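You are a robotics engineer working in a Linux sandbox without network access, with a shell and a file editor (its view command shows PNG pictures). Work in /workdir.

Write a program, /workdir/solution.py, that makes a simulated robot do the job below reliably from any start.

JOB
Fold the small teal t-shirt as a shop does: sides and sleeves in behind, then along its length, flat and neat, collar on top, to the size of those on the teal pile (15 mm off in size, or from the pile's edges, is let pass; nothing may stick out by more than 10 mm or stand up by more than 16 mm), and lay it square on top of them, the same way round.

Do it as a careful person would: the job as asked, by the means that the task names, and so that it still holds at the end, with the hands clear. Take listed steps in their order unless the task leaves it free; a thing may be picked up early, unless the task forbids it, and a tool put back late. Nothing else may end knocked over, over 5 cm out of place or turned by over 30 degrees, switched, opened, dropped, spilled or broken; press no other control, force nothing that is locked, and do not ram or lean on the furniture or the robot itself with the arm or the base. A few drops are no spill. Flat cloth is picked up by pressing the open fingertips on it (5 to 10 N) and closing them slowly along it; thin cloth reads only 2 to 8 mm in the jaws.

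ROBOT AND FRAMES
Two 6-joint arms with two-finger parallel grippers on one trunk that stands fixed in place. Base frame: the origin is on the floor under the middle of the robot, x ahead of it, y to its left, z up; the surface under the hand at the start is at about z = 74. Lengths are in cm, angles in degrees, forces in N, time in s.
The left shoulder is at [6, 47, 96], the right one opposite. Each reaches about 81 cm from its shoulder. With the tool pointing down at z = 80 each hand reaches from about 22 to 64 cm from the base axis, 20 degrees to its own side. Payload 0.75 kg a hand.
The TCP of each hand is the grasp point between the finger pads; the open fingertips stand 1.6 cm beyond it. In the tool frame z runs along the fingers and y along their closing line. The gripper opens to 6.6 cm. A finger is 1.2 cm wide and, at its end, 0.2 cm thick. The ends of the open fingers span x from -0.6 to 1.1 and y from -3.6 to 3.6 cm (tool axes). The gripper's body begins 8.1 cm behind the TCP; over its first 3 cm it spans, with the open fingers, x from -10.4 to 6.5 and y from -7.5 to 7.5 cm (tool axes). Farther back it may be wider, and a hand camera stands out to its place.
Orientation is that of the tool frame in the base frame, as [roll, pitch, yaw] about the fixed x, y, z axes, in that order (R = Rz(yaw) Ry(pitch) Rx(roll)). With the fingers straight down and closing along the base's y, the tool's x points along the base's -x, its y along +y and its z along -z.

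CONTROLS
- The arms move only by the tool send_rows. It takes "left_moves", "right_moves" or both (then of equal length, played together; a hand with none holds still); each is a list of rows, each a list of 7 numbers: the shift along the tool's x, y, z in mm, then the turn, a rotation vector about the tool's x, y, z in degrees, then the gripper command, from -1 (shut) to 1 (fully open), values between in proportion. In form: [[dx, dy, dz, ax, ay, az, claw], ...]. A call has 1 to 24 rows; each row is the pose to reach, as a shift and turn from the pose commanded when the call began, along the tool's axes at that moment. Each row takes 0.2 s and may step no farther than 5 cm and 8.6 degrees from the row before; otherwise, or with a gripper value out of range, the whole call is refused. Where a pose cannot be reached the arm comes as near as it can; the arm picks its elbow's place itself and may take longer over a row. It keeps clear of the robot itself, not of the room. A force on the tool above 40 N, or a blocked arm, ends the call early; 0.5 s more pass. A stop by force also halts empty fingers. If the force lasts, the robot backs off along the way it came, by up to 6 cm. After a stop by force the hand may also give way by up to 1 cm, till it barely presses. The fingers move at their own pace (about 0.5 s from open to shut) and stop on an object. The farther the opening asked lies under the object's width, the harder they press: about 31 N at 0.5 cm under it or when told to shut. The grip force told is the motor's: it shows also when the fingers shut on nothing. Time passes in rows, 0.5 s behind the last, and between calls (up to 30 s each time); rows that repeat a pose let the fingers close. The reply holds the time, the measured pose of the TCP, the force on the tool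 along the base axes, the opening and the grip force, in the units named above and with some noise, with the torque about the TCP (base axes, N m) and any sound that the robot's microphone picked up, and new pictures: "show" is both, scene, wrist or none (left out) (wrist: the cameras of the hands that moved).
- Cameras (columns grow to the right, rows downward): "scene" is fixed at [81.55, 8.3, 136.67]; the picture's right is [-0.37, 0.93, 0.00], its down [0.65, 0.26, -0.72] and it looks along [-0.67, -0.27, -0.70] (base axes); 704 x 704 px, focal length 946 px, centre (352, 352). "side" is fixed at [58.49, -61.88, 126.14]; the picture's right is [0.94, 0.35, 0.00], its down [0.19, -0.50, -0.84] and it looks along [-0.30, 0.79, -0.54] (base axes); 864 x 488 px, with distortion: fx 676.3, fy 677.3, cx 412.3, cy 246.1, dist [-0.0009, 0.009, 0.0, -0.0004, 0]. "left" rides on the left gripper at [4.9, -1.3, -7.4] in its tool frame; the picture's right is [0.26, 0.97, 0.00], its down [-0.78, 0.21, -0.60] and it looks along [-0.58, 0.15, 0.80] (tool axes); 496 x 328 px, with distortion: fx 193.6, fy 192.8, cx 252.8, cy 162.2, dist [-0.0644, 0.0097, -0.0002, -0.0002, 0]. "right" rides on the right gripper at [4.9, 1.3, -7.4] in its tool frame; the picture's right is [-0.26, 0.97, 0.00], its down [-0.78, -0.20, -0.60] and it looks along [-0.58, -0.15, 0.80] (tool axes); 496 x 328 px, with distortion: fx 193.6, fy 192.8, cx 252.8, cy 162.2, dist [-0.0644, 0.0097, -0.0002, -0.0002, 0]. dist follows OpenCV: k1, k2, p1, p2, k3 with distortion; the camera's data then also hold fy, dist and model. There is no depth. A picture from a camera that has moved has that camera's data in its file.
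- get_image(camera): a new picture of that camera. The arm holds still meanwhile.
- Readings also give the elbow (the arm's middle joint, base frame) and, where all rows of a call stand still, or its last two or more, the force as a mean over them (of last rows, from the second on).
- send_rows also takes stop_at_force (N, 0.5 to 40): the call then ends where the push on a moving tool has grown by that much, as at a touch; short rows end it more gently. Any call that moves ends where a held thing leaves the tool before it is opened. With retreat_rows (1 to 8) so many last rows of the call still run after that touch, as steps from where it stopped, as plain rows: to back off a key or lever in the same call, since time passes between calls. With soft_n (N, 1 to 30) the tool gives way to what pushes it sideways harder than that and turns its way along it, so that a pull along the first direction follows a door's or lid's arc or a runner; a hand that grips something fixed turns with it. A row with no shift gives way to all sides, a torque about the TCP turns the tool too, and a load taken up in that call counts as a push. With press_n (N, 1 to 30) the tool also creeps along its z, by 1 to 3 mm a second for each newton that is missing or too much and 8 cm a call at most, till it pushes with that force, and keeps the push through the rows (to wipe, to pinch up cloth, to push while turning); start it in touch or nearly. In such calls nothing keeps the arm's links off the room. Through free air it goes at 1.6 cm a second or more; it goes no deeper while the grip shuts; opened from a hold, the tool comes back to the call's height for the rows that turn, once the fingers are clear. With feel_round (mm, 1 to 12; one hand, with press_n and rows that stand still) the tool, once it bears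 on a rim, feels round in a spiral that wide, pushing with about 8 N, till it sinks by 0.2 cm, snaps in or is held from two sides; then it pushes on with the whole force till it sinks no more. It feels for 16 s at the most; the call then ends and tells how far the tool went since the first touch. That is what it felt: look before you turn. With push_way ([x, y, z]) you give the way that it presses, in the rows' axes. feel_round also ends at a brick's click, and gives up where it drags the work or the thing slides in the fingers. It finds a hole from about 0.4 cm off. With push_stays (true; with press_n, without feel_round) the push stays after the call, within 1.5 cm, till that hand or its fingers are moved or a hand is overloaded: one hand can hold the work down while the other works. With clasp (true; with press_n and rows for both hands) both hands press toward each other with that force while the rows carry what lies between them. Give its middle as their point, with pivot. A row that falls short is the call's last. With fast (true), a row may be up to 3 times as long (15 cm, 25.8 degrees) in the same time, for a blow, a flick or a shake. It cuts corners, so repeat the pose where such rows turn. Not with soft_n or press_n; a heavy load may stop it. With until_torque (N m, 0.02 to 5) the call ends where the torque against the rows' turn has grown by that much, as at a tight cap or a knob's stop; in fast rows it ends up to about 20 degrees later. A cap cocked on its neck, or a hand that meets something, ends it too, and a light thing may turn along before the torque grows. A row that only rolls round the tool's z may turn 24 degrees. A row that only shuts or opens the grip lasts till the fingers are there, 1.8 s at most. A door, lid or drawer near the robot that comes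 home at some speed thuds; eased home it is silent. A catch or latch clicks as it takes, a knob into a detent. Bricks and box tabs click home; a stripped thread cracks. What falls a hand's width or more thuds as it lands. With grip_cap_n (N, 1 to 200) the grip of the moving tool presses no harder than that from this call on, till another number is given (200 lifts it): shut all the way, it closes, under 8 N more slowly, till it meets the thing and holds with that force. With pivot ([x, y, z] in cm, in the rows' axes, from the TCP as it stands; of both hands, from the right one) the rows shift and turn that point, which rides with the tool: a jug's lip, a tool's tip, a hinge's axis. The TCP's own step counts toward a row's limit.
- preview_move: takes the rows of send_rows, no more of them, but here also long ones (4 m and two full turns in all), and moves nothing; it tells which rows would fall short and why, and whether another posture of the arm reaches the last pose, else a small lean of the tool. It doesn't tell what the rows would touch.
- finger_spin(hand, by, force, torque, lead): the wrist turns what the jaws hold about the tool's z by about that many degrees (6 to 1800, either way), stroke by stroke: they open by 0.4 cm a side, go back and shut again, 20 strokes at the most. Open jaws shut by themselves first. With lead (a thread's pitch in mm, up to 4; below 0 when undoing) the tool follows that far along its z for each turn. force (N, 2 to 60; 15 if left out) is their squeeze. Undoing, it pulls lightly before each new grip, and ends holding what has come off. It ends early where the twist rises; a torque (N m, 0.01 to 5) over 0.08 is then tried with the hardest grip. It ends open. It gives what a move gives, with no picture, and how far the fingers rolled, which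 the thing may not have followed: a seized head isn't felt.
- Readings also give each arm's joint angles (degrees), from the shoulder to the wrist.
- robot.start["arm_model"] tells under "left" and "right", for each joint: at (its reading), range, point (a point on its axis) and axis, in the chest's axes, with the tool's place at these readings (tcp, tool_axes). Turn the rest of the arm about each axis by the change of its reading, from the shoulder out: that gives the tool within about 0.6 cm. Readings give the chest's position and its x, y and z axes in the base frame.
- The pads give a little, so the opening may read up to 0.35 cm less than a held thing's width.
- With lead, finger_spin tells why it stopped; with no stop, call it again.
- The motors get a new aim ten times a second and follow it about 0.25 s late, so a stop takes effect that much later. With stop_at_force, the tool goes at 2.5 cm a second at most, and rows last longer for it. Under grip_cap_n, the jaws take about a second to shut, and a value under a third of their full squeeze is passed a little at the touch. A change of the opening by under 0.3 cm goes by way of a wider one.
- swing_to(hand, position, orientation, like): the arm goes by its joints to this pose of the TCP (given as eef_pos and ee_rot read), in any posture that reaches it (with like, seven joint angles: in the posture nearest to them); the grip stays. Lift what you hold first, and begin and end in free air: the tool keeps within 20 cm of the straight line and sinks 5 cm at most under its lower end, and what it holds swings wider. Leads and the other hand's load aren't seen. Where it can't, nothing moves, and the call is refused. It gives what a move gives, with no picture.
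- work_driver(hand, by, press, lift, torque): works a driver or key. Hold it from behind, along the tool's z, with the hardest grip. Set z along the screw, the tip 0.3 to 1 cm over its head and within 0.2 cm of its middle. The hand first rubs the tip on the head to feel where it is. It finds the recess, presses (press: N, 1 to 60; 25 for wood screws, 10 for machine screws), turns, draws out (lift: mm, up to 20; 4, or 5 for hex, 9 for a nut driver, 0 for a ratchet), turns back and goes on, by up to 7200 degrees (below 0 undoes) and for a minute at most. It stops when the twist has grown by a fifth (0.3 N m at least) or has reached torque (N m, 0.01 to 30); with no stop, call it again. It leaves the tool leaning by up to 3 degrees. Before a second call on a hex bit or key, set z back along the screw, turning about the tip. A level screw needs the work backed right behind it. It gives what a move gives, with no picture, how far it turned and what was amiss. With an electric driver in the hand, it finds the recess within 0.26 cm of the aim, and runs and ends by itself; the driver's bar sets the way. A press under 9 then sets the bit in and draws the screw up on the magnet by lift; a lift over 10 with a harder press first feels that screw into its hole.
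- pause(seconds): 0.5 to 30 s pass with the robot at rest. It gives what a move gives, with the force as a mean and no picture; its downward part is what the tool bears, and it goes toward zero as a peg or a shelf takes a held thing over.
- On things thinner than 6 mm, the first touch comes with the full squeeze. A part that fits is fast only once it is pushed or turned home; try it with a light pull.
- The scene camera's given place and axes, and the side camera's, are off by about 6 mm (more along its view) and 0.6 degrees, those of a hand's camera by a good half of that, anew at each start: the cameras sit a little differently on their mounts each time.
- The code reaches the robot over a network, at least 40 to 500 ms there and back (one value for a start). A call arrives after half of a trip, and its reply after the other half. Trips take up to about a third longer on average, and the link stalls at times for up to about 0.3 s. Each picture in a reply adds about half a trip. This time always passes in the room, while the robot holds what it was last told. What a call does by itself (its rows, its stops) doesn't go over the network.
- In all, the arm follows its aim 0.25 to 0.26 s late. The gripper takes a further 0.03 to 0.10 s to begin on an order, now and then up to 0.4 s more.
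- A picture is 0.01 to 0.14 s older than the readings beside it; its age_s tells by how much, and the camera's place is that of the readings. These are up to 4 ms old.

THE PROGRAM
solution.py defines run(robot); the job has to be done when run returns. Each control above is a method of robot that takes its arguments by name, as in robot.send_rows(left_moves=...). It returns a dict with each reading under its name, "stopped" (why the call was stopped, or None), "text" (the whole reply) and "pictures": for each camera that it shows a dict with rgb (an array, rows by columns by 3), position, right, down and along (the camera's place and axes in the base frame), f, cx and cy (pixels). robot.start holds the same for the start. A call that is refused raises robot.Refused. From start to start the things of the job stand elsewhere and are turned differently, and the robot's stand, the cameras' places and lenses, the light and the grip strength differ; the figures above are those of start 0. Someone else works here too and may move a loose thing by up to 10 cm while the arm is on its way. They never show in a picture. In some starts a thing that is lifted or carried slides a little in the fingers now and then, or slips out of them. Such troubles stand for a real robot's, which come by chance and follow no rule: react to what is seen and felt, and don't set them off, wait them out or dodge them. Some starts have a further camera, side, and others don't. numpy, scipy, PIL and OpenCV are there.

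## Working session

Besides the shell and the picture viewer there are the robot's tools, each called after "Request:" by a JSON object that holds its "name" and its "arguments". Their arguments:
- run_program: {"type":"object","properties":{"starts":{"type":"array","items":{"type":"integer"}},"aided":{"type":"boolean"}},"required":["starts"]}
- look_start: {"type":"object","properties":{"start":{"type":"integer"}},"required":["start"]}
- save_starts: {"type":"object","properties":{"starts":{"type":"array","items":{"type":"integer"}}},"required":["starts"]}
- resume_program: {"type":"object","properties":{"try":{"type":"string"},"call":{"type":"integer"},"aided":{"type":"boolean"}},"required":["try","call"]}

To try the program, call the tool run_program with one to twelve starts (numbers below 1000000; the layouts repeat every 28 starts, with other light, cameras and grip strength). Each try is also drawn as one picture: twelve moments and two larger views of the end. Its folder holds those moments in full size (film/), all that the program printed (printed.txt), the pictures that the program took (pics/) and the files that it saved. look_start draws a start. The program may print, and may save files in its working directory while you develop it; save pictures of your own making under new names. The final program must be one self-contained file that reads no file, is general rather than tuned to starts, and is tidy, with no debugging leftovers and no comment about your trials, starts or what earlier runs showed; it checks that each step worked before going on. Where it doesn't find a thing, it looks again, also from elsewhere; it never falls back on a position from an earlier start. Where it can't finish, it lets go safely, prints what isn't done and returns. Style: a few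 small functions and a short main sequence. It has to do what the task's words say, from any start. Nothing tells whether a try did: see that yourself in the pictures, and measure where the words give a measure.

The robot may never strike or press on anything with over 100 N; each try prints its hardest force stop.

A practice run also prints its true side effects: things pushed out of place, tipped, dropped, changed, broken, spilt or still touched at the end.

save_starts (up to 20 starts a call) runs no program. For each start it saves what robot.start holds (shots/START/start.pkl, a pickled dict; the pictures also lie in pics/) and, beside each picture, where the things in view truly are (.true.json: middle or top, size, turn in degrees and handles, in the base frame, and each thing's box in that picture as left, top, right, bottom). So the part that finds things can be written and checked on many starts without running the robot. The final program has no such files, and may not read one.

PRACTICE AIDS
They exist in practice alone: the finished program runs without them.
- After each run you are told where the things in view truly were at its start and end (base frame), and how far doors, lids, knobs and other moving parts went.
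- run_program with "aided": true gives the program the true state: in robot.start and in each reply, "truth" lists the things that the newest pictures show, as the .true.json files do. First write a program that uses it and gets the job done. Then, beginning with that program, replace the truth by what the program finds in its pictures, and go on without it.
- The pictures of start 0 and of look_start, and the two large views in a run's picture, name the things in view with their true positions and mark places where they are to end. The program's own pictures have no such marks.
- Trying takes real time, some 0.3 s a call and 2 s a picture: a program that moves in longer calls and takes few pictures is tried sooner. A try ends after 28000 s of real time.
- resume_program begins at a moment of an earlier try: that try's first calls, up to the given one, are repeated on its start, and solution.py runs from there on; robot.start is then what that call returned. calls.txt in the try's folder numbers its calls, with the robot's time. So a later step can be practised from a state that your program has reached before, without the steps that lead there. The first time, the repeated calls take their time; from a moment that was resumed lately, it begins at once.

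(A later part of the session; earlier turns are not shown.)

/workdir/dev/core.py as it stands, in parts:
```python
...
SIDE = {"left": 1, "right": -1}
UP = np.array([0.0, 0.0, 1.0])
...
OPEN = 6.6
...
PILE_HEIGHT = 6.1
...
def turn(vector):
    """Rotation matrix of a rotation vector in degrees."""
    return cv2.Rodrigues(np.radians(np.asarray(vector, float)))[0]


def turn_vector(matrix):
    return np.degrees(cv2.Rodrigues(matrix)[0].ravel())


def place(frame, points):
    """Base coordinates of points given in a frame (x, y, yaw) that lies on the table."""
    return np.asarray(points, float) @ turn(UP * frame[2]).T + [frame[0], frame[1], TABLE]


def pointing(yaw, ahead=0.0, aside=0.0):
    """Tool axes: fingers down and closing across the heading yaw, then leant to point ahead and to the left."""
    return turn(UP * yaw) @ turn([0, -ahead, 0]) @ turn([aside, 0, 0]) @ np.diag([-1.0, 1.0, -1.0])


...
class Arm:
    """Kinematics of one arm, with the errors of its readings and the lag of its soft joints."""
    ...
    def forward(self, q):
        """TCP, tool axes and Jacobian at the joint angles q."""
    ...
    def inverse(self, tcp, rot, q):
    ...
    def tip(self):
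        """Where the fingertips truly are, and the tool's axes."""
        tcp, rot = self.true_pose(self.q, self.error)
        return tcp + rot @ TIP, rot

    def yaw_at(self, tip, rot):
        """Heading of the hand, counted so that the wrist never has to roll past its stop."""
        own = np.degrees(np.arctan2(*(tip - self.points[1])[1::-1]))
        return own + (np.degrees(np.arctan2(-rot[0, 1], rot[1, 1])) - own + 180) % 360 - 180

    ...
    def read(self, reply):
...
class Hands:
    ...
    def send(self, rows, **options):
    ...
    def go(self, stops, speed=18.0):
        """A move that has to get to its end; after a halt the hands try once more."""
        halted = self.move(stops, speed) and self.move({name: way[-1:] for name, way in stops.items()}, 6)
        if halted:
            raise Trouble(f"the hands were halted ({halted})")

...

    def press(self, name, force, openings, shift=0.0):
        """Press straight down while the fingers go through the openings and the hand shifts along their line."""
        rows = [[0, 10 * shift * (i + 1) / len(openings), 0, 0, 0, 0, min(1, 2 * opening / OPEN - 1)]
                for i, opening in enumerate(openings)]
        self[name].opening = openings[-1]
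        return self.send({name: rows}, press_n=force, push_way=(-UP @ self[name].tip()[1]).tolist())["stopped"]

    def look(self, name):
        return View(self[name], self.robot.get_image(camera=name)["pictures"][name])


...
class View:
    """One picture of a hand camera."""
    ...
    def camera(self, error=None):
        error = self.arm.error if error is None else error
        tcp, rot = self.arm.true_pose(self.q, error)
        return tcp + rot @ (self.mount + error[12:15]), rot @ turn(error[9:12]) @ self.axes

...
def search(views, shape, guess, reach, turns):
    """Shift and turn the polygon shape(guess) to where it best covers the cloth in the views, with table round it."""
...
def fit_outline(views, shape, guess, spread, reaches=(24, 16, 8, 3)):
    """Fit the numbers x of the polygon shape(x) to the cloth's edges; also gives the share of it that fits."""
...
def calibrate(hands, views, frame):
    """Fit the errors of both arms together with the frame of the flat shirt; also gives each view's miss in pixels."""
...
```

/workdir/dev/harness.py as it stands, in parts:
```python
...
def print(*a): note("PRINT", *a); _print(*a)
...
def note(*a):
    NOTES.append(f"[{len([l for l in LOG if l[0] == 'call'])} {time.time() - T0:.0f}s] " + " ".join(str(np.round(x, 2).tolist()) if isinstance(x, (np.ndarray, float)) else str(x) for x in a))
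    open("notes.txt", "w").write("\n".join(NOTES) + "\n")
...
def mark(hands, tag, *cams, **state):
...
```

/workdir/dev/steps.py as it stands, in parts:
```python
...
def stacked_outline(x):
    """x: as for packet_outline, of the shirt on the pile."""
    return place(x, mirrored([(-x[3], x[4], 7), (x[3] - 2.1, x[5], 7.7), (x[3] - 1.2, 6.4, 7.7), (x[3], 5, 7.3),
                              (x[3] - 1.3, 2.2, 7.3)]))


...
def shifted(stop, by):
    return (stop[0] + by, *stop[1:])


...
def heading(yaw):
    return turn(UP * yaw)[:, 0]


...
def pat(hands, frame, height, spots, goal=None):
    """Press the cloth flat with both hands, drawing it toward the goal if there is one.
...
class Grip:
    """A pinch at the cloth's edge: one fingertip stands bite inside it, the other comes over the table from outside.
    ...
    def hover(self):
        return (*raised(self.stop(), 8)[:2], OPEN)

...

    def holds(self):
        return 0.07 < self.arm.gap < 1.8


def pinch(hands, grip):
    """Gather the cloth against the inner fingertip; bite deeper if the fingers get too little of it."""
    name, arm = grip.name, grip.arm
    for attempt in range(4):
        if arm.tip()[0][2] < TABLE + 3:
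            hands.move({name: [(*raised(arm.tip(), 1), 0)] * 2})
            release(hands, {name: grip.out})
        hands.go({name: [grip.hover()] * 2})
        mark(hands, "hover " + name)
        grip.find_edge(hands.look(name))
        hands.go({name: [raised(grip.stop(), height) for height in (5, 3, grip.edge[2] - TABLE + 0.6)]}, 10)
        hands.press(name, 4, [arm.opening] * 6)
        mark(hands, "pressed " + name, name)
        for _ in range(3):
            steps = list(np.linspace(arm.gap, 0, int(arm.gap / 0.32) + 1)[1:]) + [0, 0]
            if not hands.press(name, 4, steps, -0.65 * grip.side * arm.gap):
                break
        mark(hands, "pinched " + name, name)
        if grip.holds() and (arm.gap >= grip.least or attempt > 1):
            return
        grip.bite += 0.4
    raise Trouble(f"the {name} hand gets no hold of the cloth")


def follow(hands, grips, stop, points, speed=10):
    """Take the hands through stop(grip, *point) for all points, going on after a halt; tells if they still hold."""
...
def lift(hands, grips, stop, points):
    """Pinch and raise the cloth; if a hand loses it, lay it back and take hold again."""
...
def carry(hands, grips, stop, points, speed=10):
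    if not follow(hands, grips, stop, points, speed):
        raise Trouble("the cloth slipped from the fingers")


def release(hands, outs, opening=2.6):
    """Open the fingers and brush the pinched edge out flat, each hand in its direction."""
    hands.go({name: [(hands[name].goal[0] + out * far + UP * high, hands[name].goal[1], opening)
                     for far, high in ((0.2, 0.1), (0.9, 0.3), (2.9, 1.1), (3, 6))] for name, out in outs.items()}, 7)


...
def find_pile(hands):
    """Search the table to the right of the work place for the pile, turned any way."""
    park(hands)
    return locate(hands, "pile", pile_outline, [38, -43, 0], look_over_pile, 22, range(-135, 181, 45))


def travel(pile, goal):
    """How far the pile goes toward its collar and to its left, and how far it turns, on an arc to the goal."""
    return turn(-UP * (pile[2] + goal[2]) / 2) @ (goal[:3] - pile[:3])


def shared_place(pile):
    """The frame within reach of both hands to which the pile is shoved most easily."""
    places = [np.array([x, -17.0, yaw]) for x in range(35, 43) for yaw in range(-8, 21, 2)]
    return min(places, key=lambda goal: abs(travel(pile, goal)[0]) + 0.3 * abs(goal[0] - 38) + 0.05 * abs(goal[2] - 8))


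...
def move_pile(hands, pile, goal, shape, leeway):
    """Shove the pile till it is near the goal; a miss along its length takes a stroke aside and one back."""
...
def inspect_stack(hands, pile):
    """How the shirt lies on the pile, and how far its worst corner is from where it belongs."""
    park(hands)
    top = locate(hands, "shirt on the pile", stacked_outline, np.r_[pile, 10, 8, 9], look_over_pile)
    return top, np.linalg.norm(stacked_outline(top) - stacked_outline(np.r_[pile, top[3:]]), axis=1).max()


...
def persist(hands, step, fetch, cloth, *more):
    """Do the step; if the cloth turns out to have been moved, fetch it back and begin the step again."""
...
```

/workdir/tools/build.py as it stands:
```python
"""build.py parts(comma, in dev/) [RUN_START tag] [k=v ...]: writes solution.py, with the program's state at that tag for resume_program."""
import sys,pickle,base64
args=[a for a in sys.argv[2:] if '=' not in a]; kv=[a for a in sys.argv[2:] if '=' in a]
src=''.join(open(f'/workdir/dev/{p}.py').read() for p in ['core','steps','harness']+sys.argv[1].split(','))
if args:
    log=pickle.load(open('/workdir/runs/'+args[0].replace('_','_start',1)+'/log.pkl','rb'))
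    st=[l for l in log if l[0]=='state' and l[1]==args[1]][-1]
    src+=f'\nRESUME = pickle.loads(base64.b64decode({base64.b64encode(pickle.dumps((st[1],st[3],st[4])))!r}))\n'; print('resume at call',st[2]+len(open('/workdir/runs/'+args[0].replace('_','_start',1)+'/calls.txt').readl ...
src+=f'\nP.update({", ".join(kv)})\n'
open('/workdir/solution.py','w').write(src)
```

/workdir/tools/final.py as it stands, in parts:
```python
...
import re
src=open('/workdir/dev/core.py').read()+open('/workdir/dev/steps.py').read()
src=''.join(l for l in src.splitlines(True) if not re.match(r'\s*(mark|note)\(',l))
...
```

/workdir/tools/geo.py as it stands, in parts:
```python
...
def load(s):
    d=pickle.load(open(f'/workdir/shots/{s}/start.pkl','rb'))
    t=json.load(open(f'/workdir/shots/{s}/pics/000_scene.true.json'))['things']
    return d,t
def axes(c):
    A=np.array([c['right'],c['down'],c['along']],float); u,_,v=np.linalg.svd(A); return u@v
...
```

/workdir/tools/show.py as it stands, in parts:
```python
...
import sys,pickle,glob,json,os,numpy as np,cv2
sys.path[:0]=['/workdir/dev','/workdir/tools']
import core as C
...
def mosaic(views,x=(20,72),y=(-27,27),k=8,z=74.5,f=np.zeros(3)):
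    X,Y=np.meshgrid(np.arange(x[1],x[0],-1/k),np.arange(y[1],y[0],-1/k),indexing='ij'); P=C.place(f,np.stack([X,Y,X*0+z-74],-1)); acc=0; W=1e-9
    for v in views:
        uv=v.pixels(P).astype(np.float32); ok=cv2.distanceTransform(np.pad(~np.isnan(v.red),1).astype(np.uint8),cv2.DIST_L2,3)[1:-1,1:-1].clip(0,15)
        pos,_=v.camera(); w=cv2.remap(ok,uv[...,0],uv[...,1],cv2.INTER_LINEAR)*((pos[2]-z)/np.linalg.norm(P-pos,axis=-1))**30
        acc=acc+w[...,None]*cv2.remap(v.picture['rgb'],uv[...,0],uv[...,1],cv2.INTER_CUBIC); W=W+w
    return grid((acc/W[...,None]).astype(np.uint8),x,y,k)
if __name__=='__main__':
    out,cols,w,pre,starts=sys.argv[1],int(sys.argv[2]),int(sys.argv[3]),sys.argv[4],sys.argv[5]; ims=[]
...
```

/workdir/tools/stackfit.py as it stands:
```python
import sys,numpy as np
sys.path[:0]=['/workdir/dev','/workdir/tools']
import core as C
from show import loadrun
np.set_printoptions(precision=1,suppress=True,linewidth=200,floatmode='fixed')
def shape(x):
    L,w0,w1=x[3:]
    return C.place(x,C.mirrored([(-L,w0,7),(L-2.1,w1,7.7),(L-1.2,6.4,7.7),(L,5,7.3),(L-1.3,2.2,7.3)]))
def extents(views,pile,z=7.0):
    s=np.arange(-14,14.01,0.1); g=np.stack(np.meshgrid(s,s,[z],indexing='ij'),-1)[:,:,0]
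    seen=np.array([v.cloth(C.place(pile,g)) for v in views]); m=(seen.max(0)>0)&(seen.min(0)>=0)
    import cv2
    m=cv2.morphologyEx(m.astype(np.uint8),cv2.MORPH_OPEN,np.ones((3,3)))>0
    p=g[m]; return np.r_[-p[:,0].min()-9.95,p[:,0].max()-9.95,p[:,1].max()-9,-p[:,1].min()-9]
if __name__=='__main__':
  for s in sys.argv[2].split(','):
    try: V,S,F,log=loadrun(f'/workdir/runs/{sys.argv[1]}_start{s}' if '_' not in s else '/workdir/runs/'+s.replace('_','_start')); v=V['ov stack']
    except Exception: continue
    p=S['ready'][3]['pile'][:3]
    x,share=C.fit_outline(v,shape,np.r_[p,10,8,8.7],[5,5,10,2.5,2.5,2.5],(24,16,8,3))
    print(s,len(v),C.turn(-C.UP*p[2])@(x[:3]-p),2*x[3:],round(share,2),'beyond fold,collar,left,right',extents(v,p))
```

```bash
cd /workdir; cp solution.py dev/old/final_025.py; ls runs/025_start1008/pics | grep json | tr '\n' ' '; cat runs/025_start1008/pics/003_left.json; echo; ls runs/025_start1008/film; cat tools/geo.py | head -30; cat runs/025_start1008/printed.txt
```

```text
000_left.json 000_right.json 000_scene.json 000_side.json 003_left.json 006_left.json 008_left.json 010_left.json 013_left.json 016_left.json 018_left.json 021_left.json 023_left.json 026_right.json 028_right.json 031_right.json 033_right.json 036_right.json 038_right.json 041_right.json 043_right.json 046_right.json 056_left.json 057_right.json 060_left.json 061_right.json 063_left.json 064_right.json 067_left.json 068_right.json 073_right.json 079_left.json 091_left.json 092_right.json 094_left.json 095_right.json 101_left.json 107_right.json 118_left.json 119_right.json 121_left.json 123_right.json 135_left.json 140_right.json 151_left.json 152_right.json 155_left.json 156_right.json 165_left.json 166_right.json 169_left.json 170_right.json 178_left.json 179_right.json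 181_left.json 182_right.json 186_right.json 188_right.json 190_right.json 192_right.json 201_right.json 203_right.json 205_right.json 207_right.json 210_left.json 216_right.json 249_right.json 251_right.json 253_right.json 255_right.json 258_right.json 260_right.json 262_right.json 264_right.json 272_right.json 274_right.json 276_right.json 278_right.json 281_right.json 283_right.json 285_right.json 287_right.json {"position": [32.85, 10.88, 116.6], "right": [-0.2521, 0.9673, 0.0282], "down": [0.8606, 0.2108, 0.4636], "along": [0.4424, 0.1412, -0.8856], "f": 193.6, "cx": 252.8, "cy": 162.2, "fy": 192.8, "dist": [-0.0644, 0.0097, -0.0002, -0.0002, 0], "model": "radial", "age_s": 0.022}
00_0s.png
01_26s.png
02_50s.png
03_75s.png
04_97s.png
05_124s.png
06_154s.png
07_194s.png
08_247s.png
09_311s.png
10_387s.png
11_472s.png
import pickle, json, numpy as np, cv2
from scipy.spatial.transform import Rotation as Rot
def load(s):
    d=pickle.load(open(f'/workdir/shots/{s}/start.pkl','rb'))
    t=json.load(open(f'/workdir/shots/{s}/pics/000_scene.true.json'))['things']
    return d,t
def axes(c):
    A=np.array([c['right'],c['down'],c['along']],float); u,_,v=np.linalg.svd(A); return u@v
def proj(c,P,corr=None):
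    A=axes(c); p=np.array(c['position'],float)
    if corr is not None: A=A@Rot.from_rotvec(np.radians(corr[3:])).as_matrix().T; p=p+corr[:3]
    q=(np.asarray(P,float)-p)@A.T
    z=np.maximum(q[...,2],1e-3); x,y=q[...,0]/z,q[...,1]/z
    k1,k2,p1,p2,k3=c.get('dist',np.zeros(5)); r=np.minimum(x*x+y*y,6); g=1+k1*r+k2*r*r+k3*r**3
    return np.stack([c['cx']+c['f']*(x*g+2*p1*x*y+p2*(r+2*x*x)), c['cy']+c.get('fy',c['f'])*(y*g+p1*(r+2*y*y)+2*p2*x*y)],-1)
def top(c,z=74.2,x=(10,80),y=(-65,35),k=8,corr=None):
    X,Y=np.meshgrid(np.arange(x[1],x[0],-1/k),np.arange(y[1],y[0],-1/k),indexing='ij')
    uv=proj(c,np.stack([X,Y,np.full_like(X,z)],-1),corr).astype(np.float32)
    return cv2.remap(c['rgb'],uv[...,0],uv[...,1],cv2.INTER_CUBIC)
def grid(im,x,y,k,step=5):
    im=im.copy()
    for a in range(int(np.ceil(x[0]/step))*step,int(x[1])+1,step):
        for b in range(int(np.ceil(y[0]/step))*step,int(y[1])+1,step):
            cv2.circle(im,(int(round((y[1]-b)*k)),int(round((x[1]-a)*k))),1,(255,0,0),-1)
        cv2.putText(im,str(a),(0,int((x[1]-a)*k)+4),0,0.35,(255,255,0))
    for b in range(int(np.ceil(y[0]/step))*step,int(y[1])+1,step): cv2.putText(im,str(b),(int((y[1]-b)*k)-8,10),0,0.35,(255,255,0))
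    return im
```

View /workdir/runs/025_start1008/film.png

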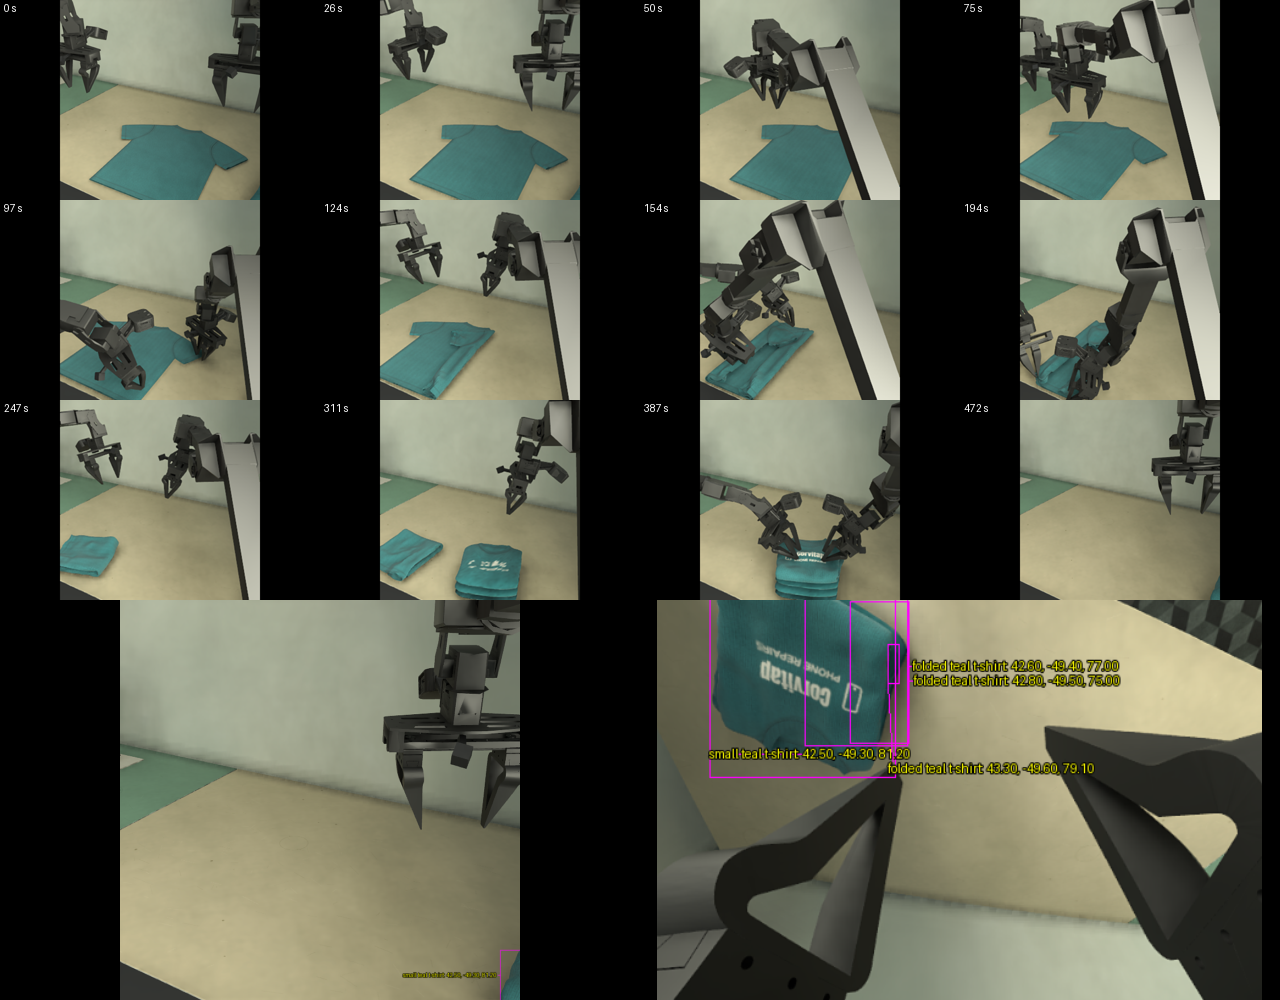

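```bash
cd /workdir && cat > tools/judge.py <<'EOF'
"""judge.py RUN [starts]: measures clean tries from their pictures; writes tmp/j_RUN.png"""
import sys,glob,json,pickle,os,numpy as np,cv2,importlib.util
sys.path[:0]=['/workdir/dev','/workdir/tools']
spec=importlib.util.spec_from_file_location('S','/workdir/dev/old/final_025.py'); S=importlib.util.module_from_spec(spec); spec.loader.exec_module(S)
from show import mosaic
from stackfit import extents
np.set_printoptions(precision=1,suppress=True,linewidth=220,floatmode='fixed',sign=' ')
def ortho(A): u,_,v=np.linalg.svd(A); return u@v
def views_of(d):
    s=d.split('start')[-1]; st=pickle.load(open(f'/workdir/shots/{s}/start.pkl','rb')); arms={n:S.Arm(n,st) for n in S.SIDE}
    v0={n:S.View(arms[n],st['pictures'][n]) for n in arms}; out=[]
    for f in sorted(glob.glob(d+'/pics/*.json')):
        k,n=os.path.basename(f)[:-5].split('_')
        if k=='000' or n not in arms: continue
        c=json.load(open(f)); c['rgb']=np.ascontiguousarray(cv2.imread(f[:-4]+'png')[...,::-1]); c['position']=np.array(c['position']); a=arms[n]
        rot=ortho(np.array([c['right'],c['down'],c['along']]).T@v0[n].axes.T); tcp=c['position']-rot@v0[n].mount
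        p0,r0,_=a.forward(a.zero); spin=S.UP*(a.yaw_at(tcp,rot)-a.yaw_at(p0,r0)); tilt=S.turn_vector(r0.T@S.turn(-spin)@rot); q=a.zero
        for t in np.linspace(0,1,8)[1:]: q=a.inverse(p0+t*(tcp-p0)+S.UP*10*np.sin(np.pi*t)*(tcp[2]<88),S.turn(t*spin)@r0@S.turn(t*tilt),q)
        a.q=q; a.gap=6.6; v=S.View(a,c); v.k=int(k); out.append(v)
    fr=S.search(out[:18],S.shirt_outline,np.array([25.0,0,0]),30,range(-20,21,4)); fr,m=S.calibrate(arms,out[:18],fr)
    return out,arms
def fit(views,shape,guess,reach=12,turns=(0,)):
    guess=np.array(guess,float); spread=np.r_[5,5,10,np.full(len(guess)-3,2.5)]
    return max([S.fit_outline(views,shape,S.search(views,shape,guess,reach,range(a-21,a+22,3)),spread) for a in turns],key=lambda f:f[1])
def groups(V):
    """runs of look_over_pile pictures, split where calls lie between them"""
    G=[]
    for v in V[18:]:
        if v.arm.name=='right' and G and G[-1][-1].arm.name=='right' and v.k-G[-1][-1].k<=3: G[-1].append(v)
        else: G.append([v])
    return G
def analyse(d):
    V,arms=views_of(d); G=groups(V); last=max(v.k for v in V if v.arm.name=='left')
    before=[g[-(len(g)//4*4):] for g in G if len(g)>=4 and g[-1].k<last]; after=[g for g in G if len(g)>=4 and g[0].k>last]
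    near=lambda g:abs(np.mean([v.camera()[0][1] for v in g])+17)<5
    pile,_=fit(before[-1],S.pile_outline,[38,-17,8]); tops=[]
    for g in after:
        if not near(g): break
        tops.append(g)
    return V,pile,tops,after
if __name__=='__main__':
    ims=[]; ds=sorted(glob.glob(f'/workdir/runs/{sys.argv[1]}_start*'))
    if len(sys.argv)>2: ds=[d for d in ds if d.split('start')[-1] in sys.argv[2].split(',')]
    for d in ds:
        s=d.split('start')[-1]
        try: V,pile,tops,after=analyse(d)
        except Exception as e: print(s,'failed',repr(e)); continue
        for g in tops:
            x,share=fit(g,S.stacked_outline,np.r_[pile,10,8,9]); e=extents(g,pile)
            off=np.linalg.norm(S.stacked_outline(x)-S.stacked_outline(np.r_[pile,x[3:]]),axis=1).max()
            print(s,len(g),'fit',S.travel(pile,x),2*x[3:],f'share {share:.2f} off {off:.1f}','beyond fold,collar,left,right',e,'length,width',np.array([19.9+e[0]+e[1],18+e[2]+e[3]]))
        w=300; k=w/28; im=np.ascontiguousarray(mosaic(g,(-14,14),(-14,14),k,81.4,pile)); im=(im*min(1.8,235/np.percentile(im[...,1],97))).clip(0,255).astype(np.uint8)
        cv2.rectangle(im,(int(5*k),int(4.05*k)),(int(23*k),int(23.95*k)),(255,0,255),1); cv2.putText(im,s,(22,26),0,0.55,(255,40,40),1); ims.append(im)
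    ims+=[ims[0]*0]*(-len(ims)%4)
    cv2.imwrite(f'/workdir/tmp/j_{sys.argv[1]}.png',np.vstack([np.hstack(ims[i:i+4]) for i in range(0,len(ims),4)])[...,::-1])
EOF
python3 tools/judge.py 025
```

```text
1008 8 fit [-0.1  0.4  1.1] [ 20.5  15.5  20.8] share 0.83 off 0.6 beyond fold,collar,left,right [ 0.6  0.2  1.1  0.6] length,width [ 20.7  19.7]
1009 4 fit [-0.2 -0.1  2.7] [ 20.3  16.6  20.5] share 0.89 off 0.8 beyond fold,collar,left,right [ 0.4 -0.1  1.0  0.7] length,width [ 20.2  19.7]
1010 8 fit [ 0.2  0.8  0.3] [ 20.9  16.2  19.4] share 0.78 off 0.9 beyond fold,collar,left,right [ 0.2  0.1  1.1  0.0] length,width [ 20.2  19.1]
1011 4 fit [-0.6  0.0 -0.0] [ 20.4  17.6  20.2] share 0.80 off 0.6 beyond fold,collar,left,right [ 1.0 -0.5  0.5  1.1] length,width [ 20.4  19.6]
1012 4 fit [-0.1 -0.2  1.7] [ 20.3  15.3  19.4] share 0.83 off 0.6 beyond fold,collar,left,right [ 0.6 -0.1  0.2  0.4] length,width [ 20.4  18.6]
1013 8 fit [ 0.7 -0.4 -1.3] [ 20.5  15.4  21.6] share 0.90 off 1.1 beyond fold,collar,left,right [-0.5  0.6  0.7  1.7] length,width [ 20.0  20.4]
1014 4 fit [-0.2  0.6  0.1] [ 20.2  16.6  18.1] share 0.83 off 0.6 beyond fold,collar,left,right [ 0.7 -0.6  0.1 -0.7] length,width [ 20.0  17.4]
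1015 4 fit [ 0.0  0.5 -0.6] [ 20.6  16.2  18.3] share 0.83 off 0.6 beyond fold,collar,left,right [ 0.3 -0.1  0.6 -0.4] length,width [ 20.1  18.2]
1016 8 fit [-0.0  0.3  1.4] [ 20.5  16.0  19.0] share 0.94 off 0.6 beyond fold,collar,left,right [ 0.5  0.2  0.4 -0.2] length,width [ 20.6  18.2]
1017 8 fit [ 0.7 -0.1 -2.2] [ 20.8  16.5  18.4] share 0.89 off 1.2 beyond fold,collar,left,right [-0.3  0.0 -0.3  0.4] length,width [ 19.6  18.1]
1018 4 fit [ 0.1  0.2  1.8] [ 20.3  17.0  19.1] share 0.84 off 0.6 beyond fold,collar,left,right [ 0.3 -0.1  0.8  0.0] length,width [ 20.1  18.8]
1019 4 fit [ 0.6 -0.3 -1.6] [ 20.1  16.4  19.1] share 0.90 off 1.0 beyond fold,collar,left,right [-0.4 -0.1 -0.1  0.8] length,width [ 19.4  18.7]
```

View /workdir/tmp/j_025.png

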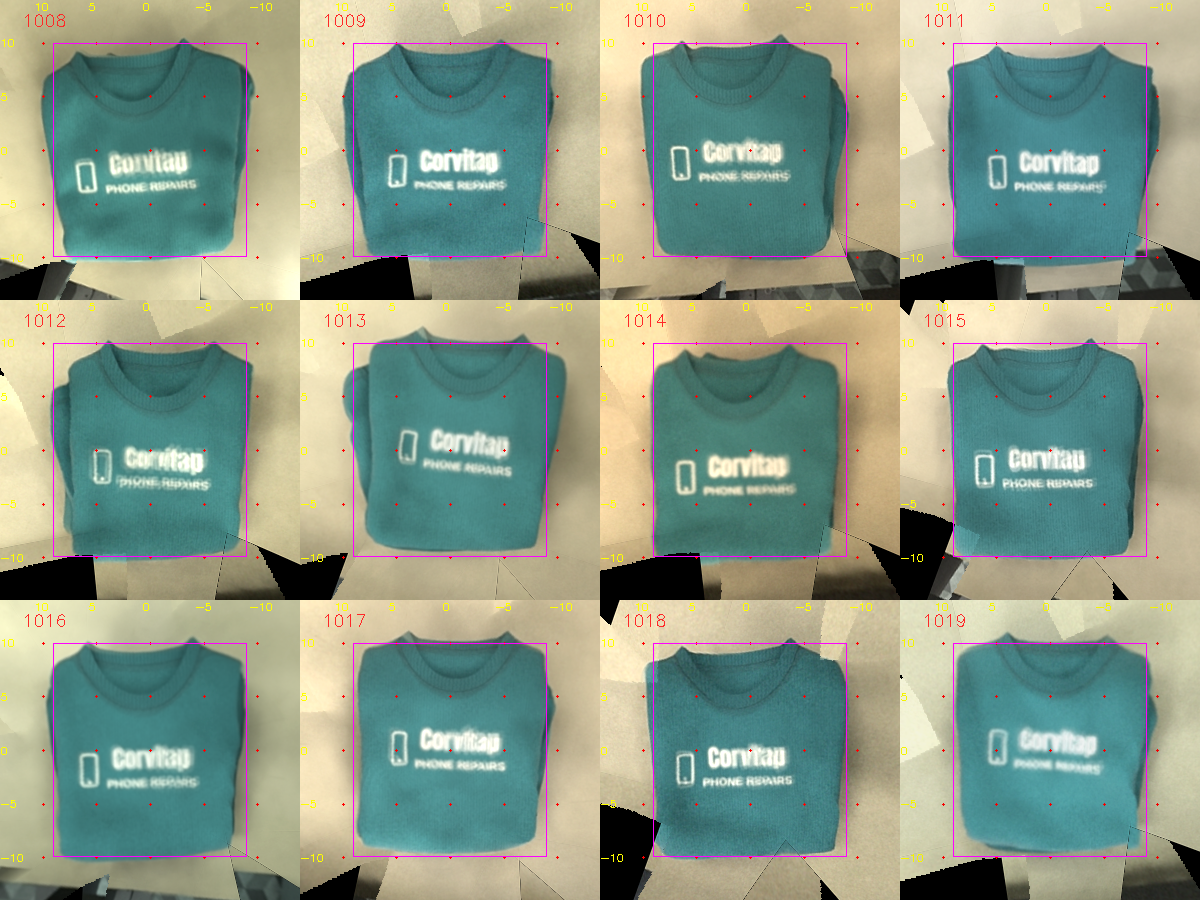

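```bash
cd /workdir && ls -la dev dev/old | cut -c24-; grep -l -i "collar" runs/0[01]*_start*/solution.py | sed 's/_start.*//' | sort -u | tr '\n' ' '; for r in 006 008 010 012 014; do f=$(ls runs/${r}_start*/solution.py | head -1); echo "== $f"; grep -n '^def \|"""' $f | tail -14 | cut -c1-170; done
```

```text
t  4096 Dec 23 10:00 .
t  4096 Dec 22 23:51 ..
t 20881 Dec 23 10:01 core.py
t  5237 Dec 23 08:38 harness.py
t  4096 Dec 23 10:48 old
t 26284 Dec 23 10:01 steps.py
t   477 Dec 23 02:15 v17.py
t   429 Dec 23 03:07 v18.py
t   445 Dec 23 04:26 v20.py
t   188 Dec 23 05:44 v21.py
t   372 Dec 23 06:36 v22.py
t  2097 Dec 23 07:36 v23.py
t   529 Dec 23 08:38 v24.py
t   141 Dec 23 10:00 v25.py



t  4096 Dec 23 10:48 .
t  4096 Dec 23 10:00 ..
t 18988 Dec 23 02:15 core.py
t 19827 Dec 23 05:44 core20.py
t 20420 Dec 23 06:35 core21.py
t 20533 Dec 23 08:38 core_023.py
t  1354 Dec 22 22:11 e1.py
t  3236 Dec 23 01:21 e10.py
t  5914 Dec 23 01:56 e11.py
t  1255 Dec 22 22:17 e2.py
t  3414 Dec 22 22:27 e3.py
t   940 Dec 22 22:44 e4.py
t  7612 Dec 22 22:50 e5.py
t   745 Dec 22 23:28 e6.py
t  5802 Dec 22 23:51 e7.py
t  5281 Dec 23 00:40 e8.py
t  2346 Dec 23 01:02 e9.py
t 46077 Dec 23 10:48 final_025.py
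t  3716 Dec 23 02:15 harness.py
t  2968 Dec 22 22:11 lib0.py
t  1854 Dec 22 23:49 side.py
t  6409 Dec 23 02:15 steps.py
t 21013 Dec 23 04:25 steps18.py
t 22200 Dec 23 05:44 steps20.py
t 23728 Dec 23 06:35 steps21.py
t 24689 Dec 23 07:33 steps22.py
t 24111 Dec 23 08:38 steps_023.py
t 24656 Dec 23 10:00 steps_024.py
runs/017 runs/018 == runs/006_start0/solution.py
383:def posed(name, spec):
388:def survey(hands):
401:def overview(hands):
409:def touch_pose(arm, spot, yaw):
410:    """Stop with both fingertips level on the spot."""
414:def slide(hands, frame, goal, spot, opening, force):
429:def note(*a):
445:def layout(robot):
449:def look_logged(self, name):
452:def mark(hands, tag, *cams, **state):
464:def dump():
467:def run(robot):
471:def fold_side(hands, frame, s, P):
507:def experiment(robot):
== runs/008_start1/solution.py
471:def raised(stop, height, ahead=0.0):
475:def pinch(hands, name, span, force=5, follow=1.0):
476:    """Gather the cloth against the fingertip that stays where it is."""
492:def note(*a):
508:def layout(robot):
512:def look_logged(self, name):
515:def mark(hands, tag, *cams, **state):
527:def dump():
530:def run(robot):
537:def fold_side(hands, frame, s, P):
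565:def fold_length(hands, x, P):
592:def packet_outline(x):
595:def transfer(hands, x, pile, P):
618:def experiment(robot):
== runs/010_start0/solution.py
521:def lift(hands, grips, paths):
522:    """Pinch and raise the cloth; if a hand loses it, lay it back and take hold again."""
539:def note(*a):
555:def layout(robot):
559:def look_logged(self, name):
562:def mark(hands, tag, *cams, **state):
574:def dump():
577:def run(robot):
581:def DRY(robot):
585:def fold_side(hands, frame, s):
611:def fold_length(hands, x):
644:def packet_outline(x):
647:def transfer(hands, x, pile):
672:def experiment(robot):
== runs/012_start8/solution.py
500:def pinch(hands, grip):
501:    """Gather the cloth against the inner fingertip; bite deeper if the fingers come up empty."""
522:def lift(hands, grips, paths):
523:    """Pinch and raise the cloth; if a hand loses it, lay it back and take hold again."""
541:def note(*a):
557:def layout(robot):
561:def look_logged(self, name):
564:def mark(hands, tag, *cams, **state):
576:def dump():
579:def run(robot):
583:def DRY(robot):
585:def resumed(robot):
592:def transfer(hands, x, pile):
619:def experiment(robot):
== runs/014_start8/solution.py
522:def lift(hands, grips, paths):
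523:    """Pinch and raise the cloth; if a hand loses it, lay it back and take hold again."""
541:def note(*a):
557:def layout(robot):
561:def look_logged(self, name):
564:def mark(hands, tag, *cams, **state):
576:def dump():
579:def run(robot):
583:def DRY(robot):
585:def resumed(robot):
592:def packet_outline(x):
595:def push(hands, frame, goal, spot, opening=4, force=3):
602:def transfer(hands, x, pile):
627:def experiment(robot):
```

```bash
cd /workdir && NOFIT=1 python3 tools/show.py tmp/a.png 4 300 024 700,703,707,708,709,710,713,715,718,720,723,724 'fr:ov turned+'; python3 tools/skew.py 024 700,703,707,708,709,710,713,715,718,720,723,724 ready | grep ready | cut -c58-
```

```text
8] neck[-18.8  -0.7   0.2] mid[-9.5 -0.1  1.1] hem[-18.9   5.6   0.4][-19.4  -3.2   0.3]
1] neck[-17.5   0.3   0.2] mid[-8.7 -0.3  1.1] hem[-19.2   3.8   0.2][-19.8  -3.7   0.2]
neck[-18.2  -0.3   0.2] mid[-9.  -0.3  1.1] hem[-18.8   3.4   0.5][-17.7  -3.4   0.5]
3] neck[-18.4  -0.4   0.2] mid[-9.2  0.1  1.1] hem[-18.9   3.9   0.5][-19.4  -3.9   0.4]
neck[-18.7  -0.6   0.2] mid[-9.3 -0.3  1.1] hem[-18.1   3.3   0.6][-18.4  -2.9   0.4]
9] neck[-18.   -0.5   0.2] mid[-8.9 -0.2  1.1] hem[-18.9   3.1   0.5][-19.3  -4.    0.2]
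 ] neck[-17.   -0.2   0.2] mid[-8.4 -0.   1.1] hem[-18.7   3.3   0.2][-19.6  -3.3   0.2]
3] neck[-17.7  -0.5   0.2] mid[-8.6 -0.2  1.1] hem[-17.8   2.3   0.5][-19.2  -3.9   0.2]
2] neck[-17.5   0.4   0.2] mid[-8.4 -0.1  1.1] hem[-18.4   4.4   0.5][-18.5  -3.4   0.4]
9] neck[-18.4  -0.4   0.2] mid[-9.3 -0.4  1.1] hem[-19.    3.6   0.5][-19.6  -3.1   0.6]
1] neck[-18.2  -0.3   0.2] mid[-9.1 -0.5  1.1] hem[-18.9   3.4   0.5][-19.1  -3.6   0.6]
neck[-17.6  -0.2   0.2] mid[-8.9 -0.4  1.1] hem[-19.5   3.3   0.2][-19.6  -3.7   0.3]
```

View /workdir/tmp/a.png

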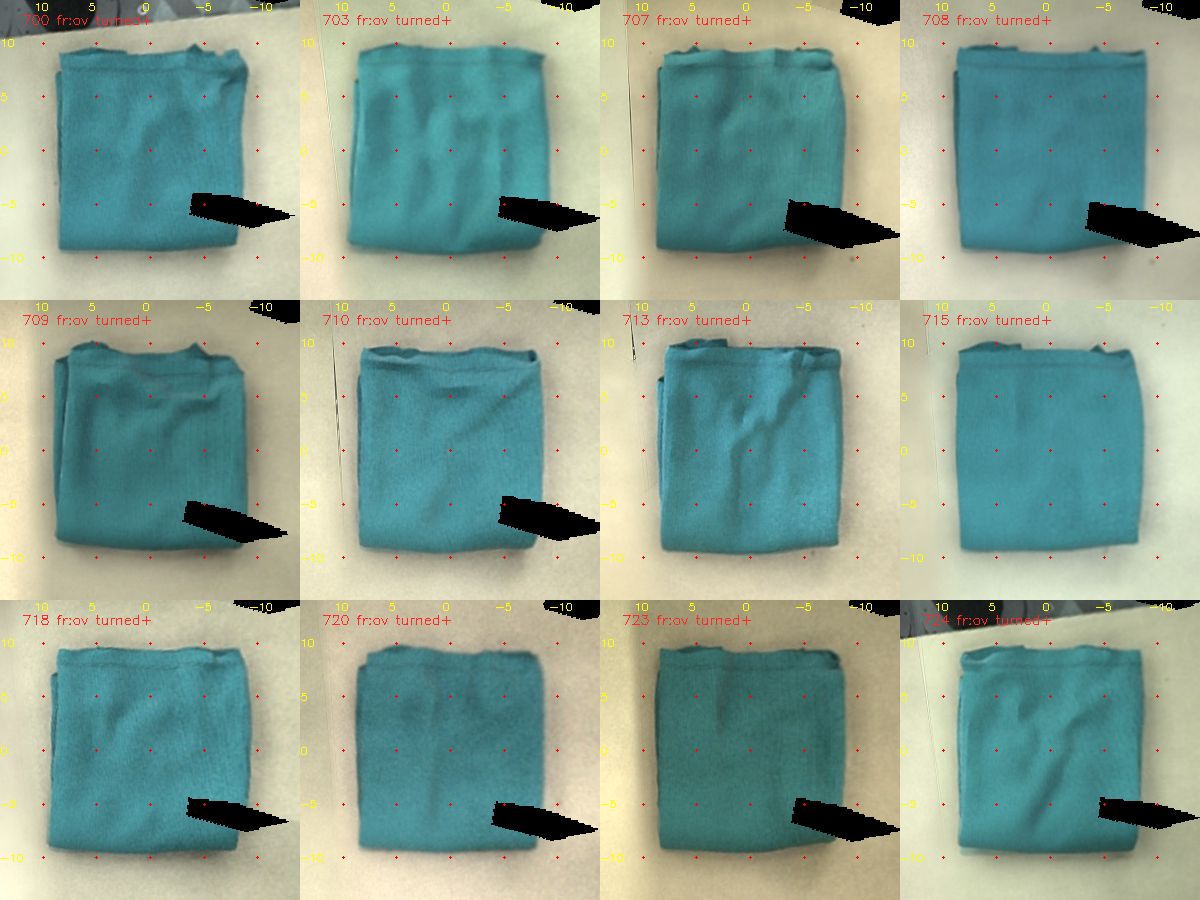

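```bash
cd /workdir && for f in e5 e7; do echo "== $f"; sed -n '/^def transfer/,/^def experiment/p' dev/old/$f.py | cut -c1-230 | head -14; done; for f in e8 e9 e10; do echo "== $f"; grep -n "VAR\|Grip(" dev/old/$f.py | cut -c1-330; done; ls runs | sed -n 1,60p | tr '\n' ' '
```

```text
== e5
def transfer(hands, x, pile, P):
    n = "right"; frame = x[:3]; bite, g = P["tb"], P["tg"]
    at = grip_pose(hands[n], place(frame, (bite, 0, 0)), frame[2] - 90, -g)
    hands.move({n: [raised(at, h) for h in (14, 4, 1.2)]})
    pinch(hands, n, -g, P["tforce"], P["follow"])
    R = pointing(frame[2] - 90)
    hands.move({n: [(place(frame, (a, 0, h)), R, 0) for a, h in ((bite + 1, 5), (bite + 5, 13), (bite + 9, 20), (bite + 9, 29))]}, speed=12)
    mark(hands, "hung", "side", "scene", "left")
    R = pointing(pile[2] + 90); top = 6.1
    far = place(pile, (15, 0, 29))
    hands.move({n: [((hands[n].tip()[0] + far) / 2, pointing((frame[2] + pile[2]) / 2), 0), (far, R, 0), (place(pile, (15, 0, top + 16.5)), R, 0)]}, speed=14)
    mark(hands, "behind", "side", "scene")
    end = -10.2 + bite + P["tend"]
    hands.move({n: [(place(pile, (a, 0, top + h)), R, 0) for a, h in ((8, 15), (2, 11), (-3, 6))]}, speed=8)
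== e7
def transfer(hands, x, pile):
    n = "right"; frame = x[:3]; bite = P["tb"]
    g = Grip(n, place(frame, (0, 0, 1.0)), frame[2] - 90, -1, bite, P["tdip"])
    hands.move({n: [raised(g.hover(hands[n]), 8)]})
    R = pointing(frame[2] - 90)
    lift(hands, [g], lambda: {n: [(place(frame, (bite + 1, 0, 5)), R, 0)]})
    hands.move({n: [(place(frame, (a, b, h)), pointing(frame[2] - 90 + t), 0) for a, b, h, t in ((bite + 2, 0, 12, 0), (bite + 3, -1, 18, 5), (bite + 3, -4, 29 - bite, 15))]}, speed=12)
    mark(hands, "hung", "side", "scene", "left")
    R = pointing(pile[2] + 90); top = 6.1; L = 20.5 - bite
    far = place(pile, (15, 0, 29 - bite))
    hands.move({n: [((hands[n].tip()[0] + far) / 2, pointing((frame[2] + pile[2]) / 2), 0), (far, R, 0), (place(pile, (15, 0, top + L - 2)), R, 0)]}, speed=14)
    mark(hands, "behind", "side", "scene")
    hands.move({"left": [(np.array([min(pile[0], 40), -4, 90.]), pointing(-85, 55), OPEN)]})
    end = -10.2 + bite + P["tend"]
== e8
7:        grips.append(Grip(n, place(frame, (41.75 - 0.416 * v, SIDE[n] * v, 0.4)), frame[2] - SIDE[n] * P["lh"], SIDE[n], P["lb"], P["ldip"]))
45:    g = Grip(n, place(frame, (0, 0, 1.0)), yaw + 90, -1, bite, P["tdip"])
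== e9
5:    g = Grip(n, place(frame, (0, v, 1.0)), frame[2] + 90, 1, bite, P["tdip"])
== e10
15:    g = Grip(n, place(frame, (x[5], v, 0.3)), frame[2] + 90, -1, bite, P["tdip"])
002_start0 004_start3 005_start0 005_start1 005_start13 005_start19 006_start0 006_start13 006_start14 006_start19 006_start22 006_start3 006_start8 006_start9 007_start0 007_start13 007_start9 008_start1 008_start10 008_start12 008_start13 008_start2 008_start20 008_start23 008_start26 008_start3 008_start5 008_start7 008_start8 009_start1 009_start10 009_start12 009_start13 009_start2 009_start20 009_start23 009_start26 009_start3 009_start5 009_start7 009_start8 010_start0 010_start1 010_start10 010_start12 010_start2 010_start20 010_start26 010_start3 010_start5 010_start7 010_start8 010_start9 011_start8 012_start8 013_start8 014_start8 015_start8 016_start8 017_start0 
```

```bash
cd /workdir && cp dev/steps.py dev/old/steps_025.py && cp dev/core.py dev/old/core_025.py && python3 - <<'EOF'
def rep(a,b):
    global s
    assert s.count(a)==1,(a,s.count(a)); s=s.replace(a,b)
def block(start,end,new):
    global s
    i=s.index(start); j=s.index(end,i); s=s[:i]+new+s[j:]
s=open('dev/core.py').read()
block('    def press(','    def look(','''    def press(self, name, force, openings, shift=(0, 0, 0)):
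        """Press straight down while the fingers go through the openings and the hand shifts."""
        rot = self[name].tip()[1]
        rows = [[*(10 * (i + 1) / len(openings) * rot.T @ shift).tolist(), 0, 0, 0, min(1, 2 * opening / OPEN - 1)]
                for i, opening in enumerate(openings)]
        self[name].opening = openings[-1]
        return self.send({name: rows}, press_n=force, push_way=(-UP @ rot).tolist())["stopped"]

''')
open('dev/core.py','w').write(s)
s=open('dev/steps.py').read()
rep('hands.press(name, 4, steps, -0.65 * grip.side * arm.gap)','hands.press(name, 4, steps, grip.closing_shift())')
rep('''    def holds(self):''','''    def closing_shift(self):
        """How the hand moves as it shuts, so that the outer fingertip stays on the table and does the travelling."""
        return -self.arm.gap * (0.65 * self.out + 0.5 * np.sin(np.radians(self.dip)) * UP)

    def holds(self):''')
open('dev/steps.py','w').write(s)
EOF
cat > dev/v26.py <<'EOF'
class EndGrip(Grip):
    def find_edge(self, view):
        self.n = getattr(self, "n", -1) + 1
        if self.n: self.dip += 5; self.bite = P["tb"]
        note("dip", self.dip)
        Grip.find_edge(self, view)
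def stack(hands, packet, pile):
    edge = np.r_[place(packet, (packet[3], 0, 0))[:2], packet[2] - 180]
    grips = [EndGrip(hands[name], place(edge, (0, P["tv"] * side, 1)), edge[2] - 90 * side, -side,
                  bite=P["tb"], least=0.5, lean=30, dip=P["tdip"], leeway=1.5) for name, side in SIDE.items()]

    def stop(grip, frame, along, height, pitch=0):
        rot = turn(UP * frame[2]) @ turn([0, pitch, 0]) @ pointing(90 * grip.side, 30)
        if frame is pile:
            return place(pile, (along - grip.bite, -P["tv"] * grip.side, PILE_HEIGHT + height)), rot, 0
        return place(edge, (along + grip.bite, -P["tv"] * grip.side, height)), rot, 0

    mark(hands, "ready", x=packet, pile=pile)
    hands.go({grip.name: [shifted(grip.hover(), [3, 0, 8]), grip.hover()] for grip in grips})
    lift(hands, grips, stop, [(edge, 1, 3, -5), (edge, 6, 8)])
    mark(hands, "lifted", "side", "left")
    carry(hands, grips, stop, [(edge, 10, 15), (edge, 10, 25), (pile, -8, 22, 12)])
    mark(hands, "hung", "side", "left", "right")
    carry(hands, grips, stop, [(pile, -7.5, 17.8, 12), (pile, -6, 15.8, 12), (pile, -1, 12.8, 12)], 8)
    follow(hands, grips, stop, [(pile, 3.7, 8.2, 8), (pile, 7.4, 4.3, 8), (pile, P["end"], 1.8, 8)], 7)
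    mark(hands, "placed", "side", "left", "right")
    release(hands, {name: heading(pile[2]) for name in SIDE}, 3.5)
    mark(hands, "poured", "left")
    pat(hands, pile, PILE_HEIGHT + 1.8, P["pats"])
    mark(hands, "patted", "right")
def put_on_pile(hands, packet):
    home = find_pile(hands)
    pile = move_pile(hands, home, shared_place(home), pile_outline, (2.2, 2.2, 10))
    persist(hands, stack, fetch_packet, packet, pile)
    inspect_stack(hands, pile)
_fold = fold_shirt
def fold_shirt(hands):
    globals()["CROSS_CREASE"] = P["uf"]
    return _fold(hands)
PACKET_PLACE = np.array([41.0, 9.0, 180.0])
P.update(tv=5.7, tb=3.5, tdip=12, end=9.2, uf=20.4, pats=[(5.5, 6.7, 3.5), (5.5, 3.2, 3.5), (-1.5, 6.7, 4), (-1, 3.2, 4), (-7.3, 7, 2), (-7.3, 3.2, 2)])
V = [dict(tdip=d, tv=v, uf=u, tb=b) for d in (7, 12, 18) for v, u, b in ((5.5, 20.4, 3.5), (6.5, 20.4, 3.5), (5.8, 20.1, 3.0), (6, 20.5, 4.2))]
VAR = dict(zip([0, 3, 11, 5, 20, 10, 12, 1, 2, 16, 19, 7], V))
EOF
python3 tools/build.py v26; timeout 550 python3 tools/dry.py 0 11 5 20 19 16 | cut -c1-250; python3 -c "print([728+l for l in [0, 3, 11, 5, 20, 10, 12, 1, 2, 16, 19, 7]])"
```

```text
   PRINT Not done: laying the shirt on the pile, with the pile in its place; the left arm has no posture for [32. 15. 76.].
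0 t 348 l margin [99  0 34 73 14 27] q5 13 [198 8s] dip 12 q2 [0 0s] {'off': 1.4, 'cfold r margin [98  0 34 77 14 33] q5 22 [132 6s] laid3 t 199.4 l [ q2 [172 8s] fit pile t 280.4 
   PRINT Not done: laying the shirt on the pile, with the pile in its place; the left arm has no posture for [32. 15. 76.].
11 t 339 l margin [99  0 34 70 14 25] q5 13 [196 9s] dip 12 q2 [0 0s] {'off': 1.4, 'cfold r margin [98  0 32 77 14 10] q5 26 [131 7s] laid3 t 195.2 l [ q2 [171 8s] fit pile t 276.2 
   PRINT Not done: laying the shirt on the pile, with the pile in its place; the left arm has no posture for [33. 15. 76.].
5 t 341 l margin [99  0 34 73 14 27] q5 14 [196 8s] dip 12 q2 [0 0s] {'off': 1.4, 'cfold r margin [98  0 34 77 14 36] q5 20 [131 6s] laid3 t 194.6 l [ q2 [163 7s] ov pile t 262.4 l
   PRINT Not done: laying the shirt on the pile, with the pile in its place; the left arm has no posture for [32. 15. 76.].
20 t 328 l margin [100   0  34  72  14  27] q5 13 [188 6s] dip 12 q2 [0 0s] {'off': 1.4, 'cfold r margin [98  0 34 79 14 14] q5 18 [131 5s] laid3 t 195.2 l [ q2 [171 6s] fit pile t 276.2 
   PRINT Not done: laying the shirt on the pile, with the pile in its place; the left arm has no posture for [32. 15. 77.].
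19 t 338 l margin [100   0  34  77  14  40] q5 9 [195 9s] ready t 326.6 l [ q2 [0 0s] {'off': 1.4, 'cfold r margin [98  0 32 78 14 10] q5 17 [195 9s] ready t 326.6 l [ q2 [182 8s] fit pile t 299.6 
   PRINT Not done: laying the shirt on the pile, with the pile in its place; the left arm has no posture for [32. 16. 77.].
16 t 318 l margin [100   0  34  77  14  40] q5 9 [185 7s] ready t 306.0 l [ q2 [188 7s] dip 18 r margin [98  0 33 77 14 33] q5 16 [185 7s] ready t 306.0 l [ q2 [163 6s] ov pile t 264.0 l
[728, 731, 739, 733, 748, 738, 740, 729, 730, 744, 747, 735]
```

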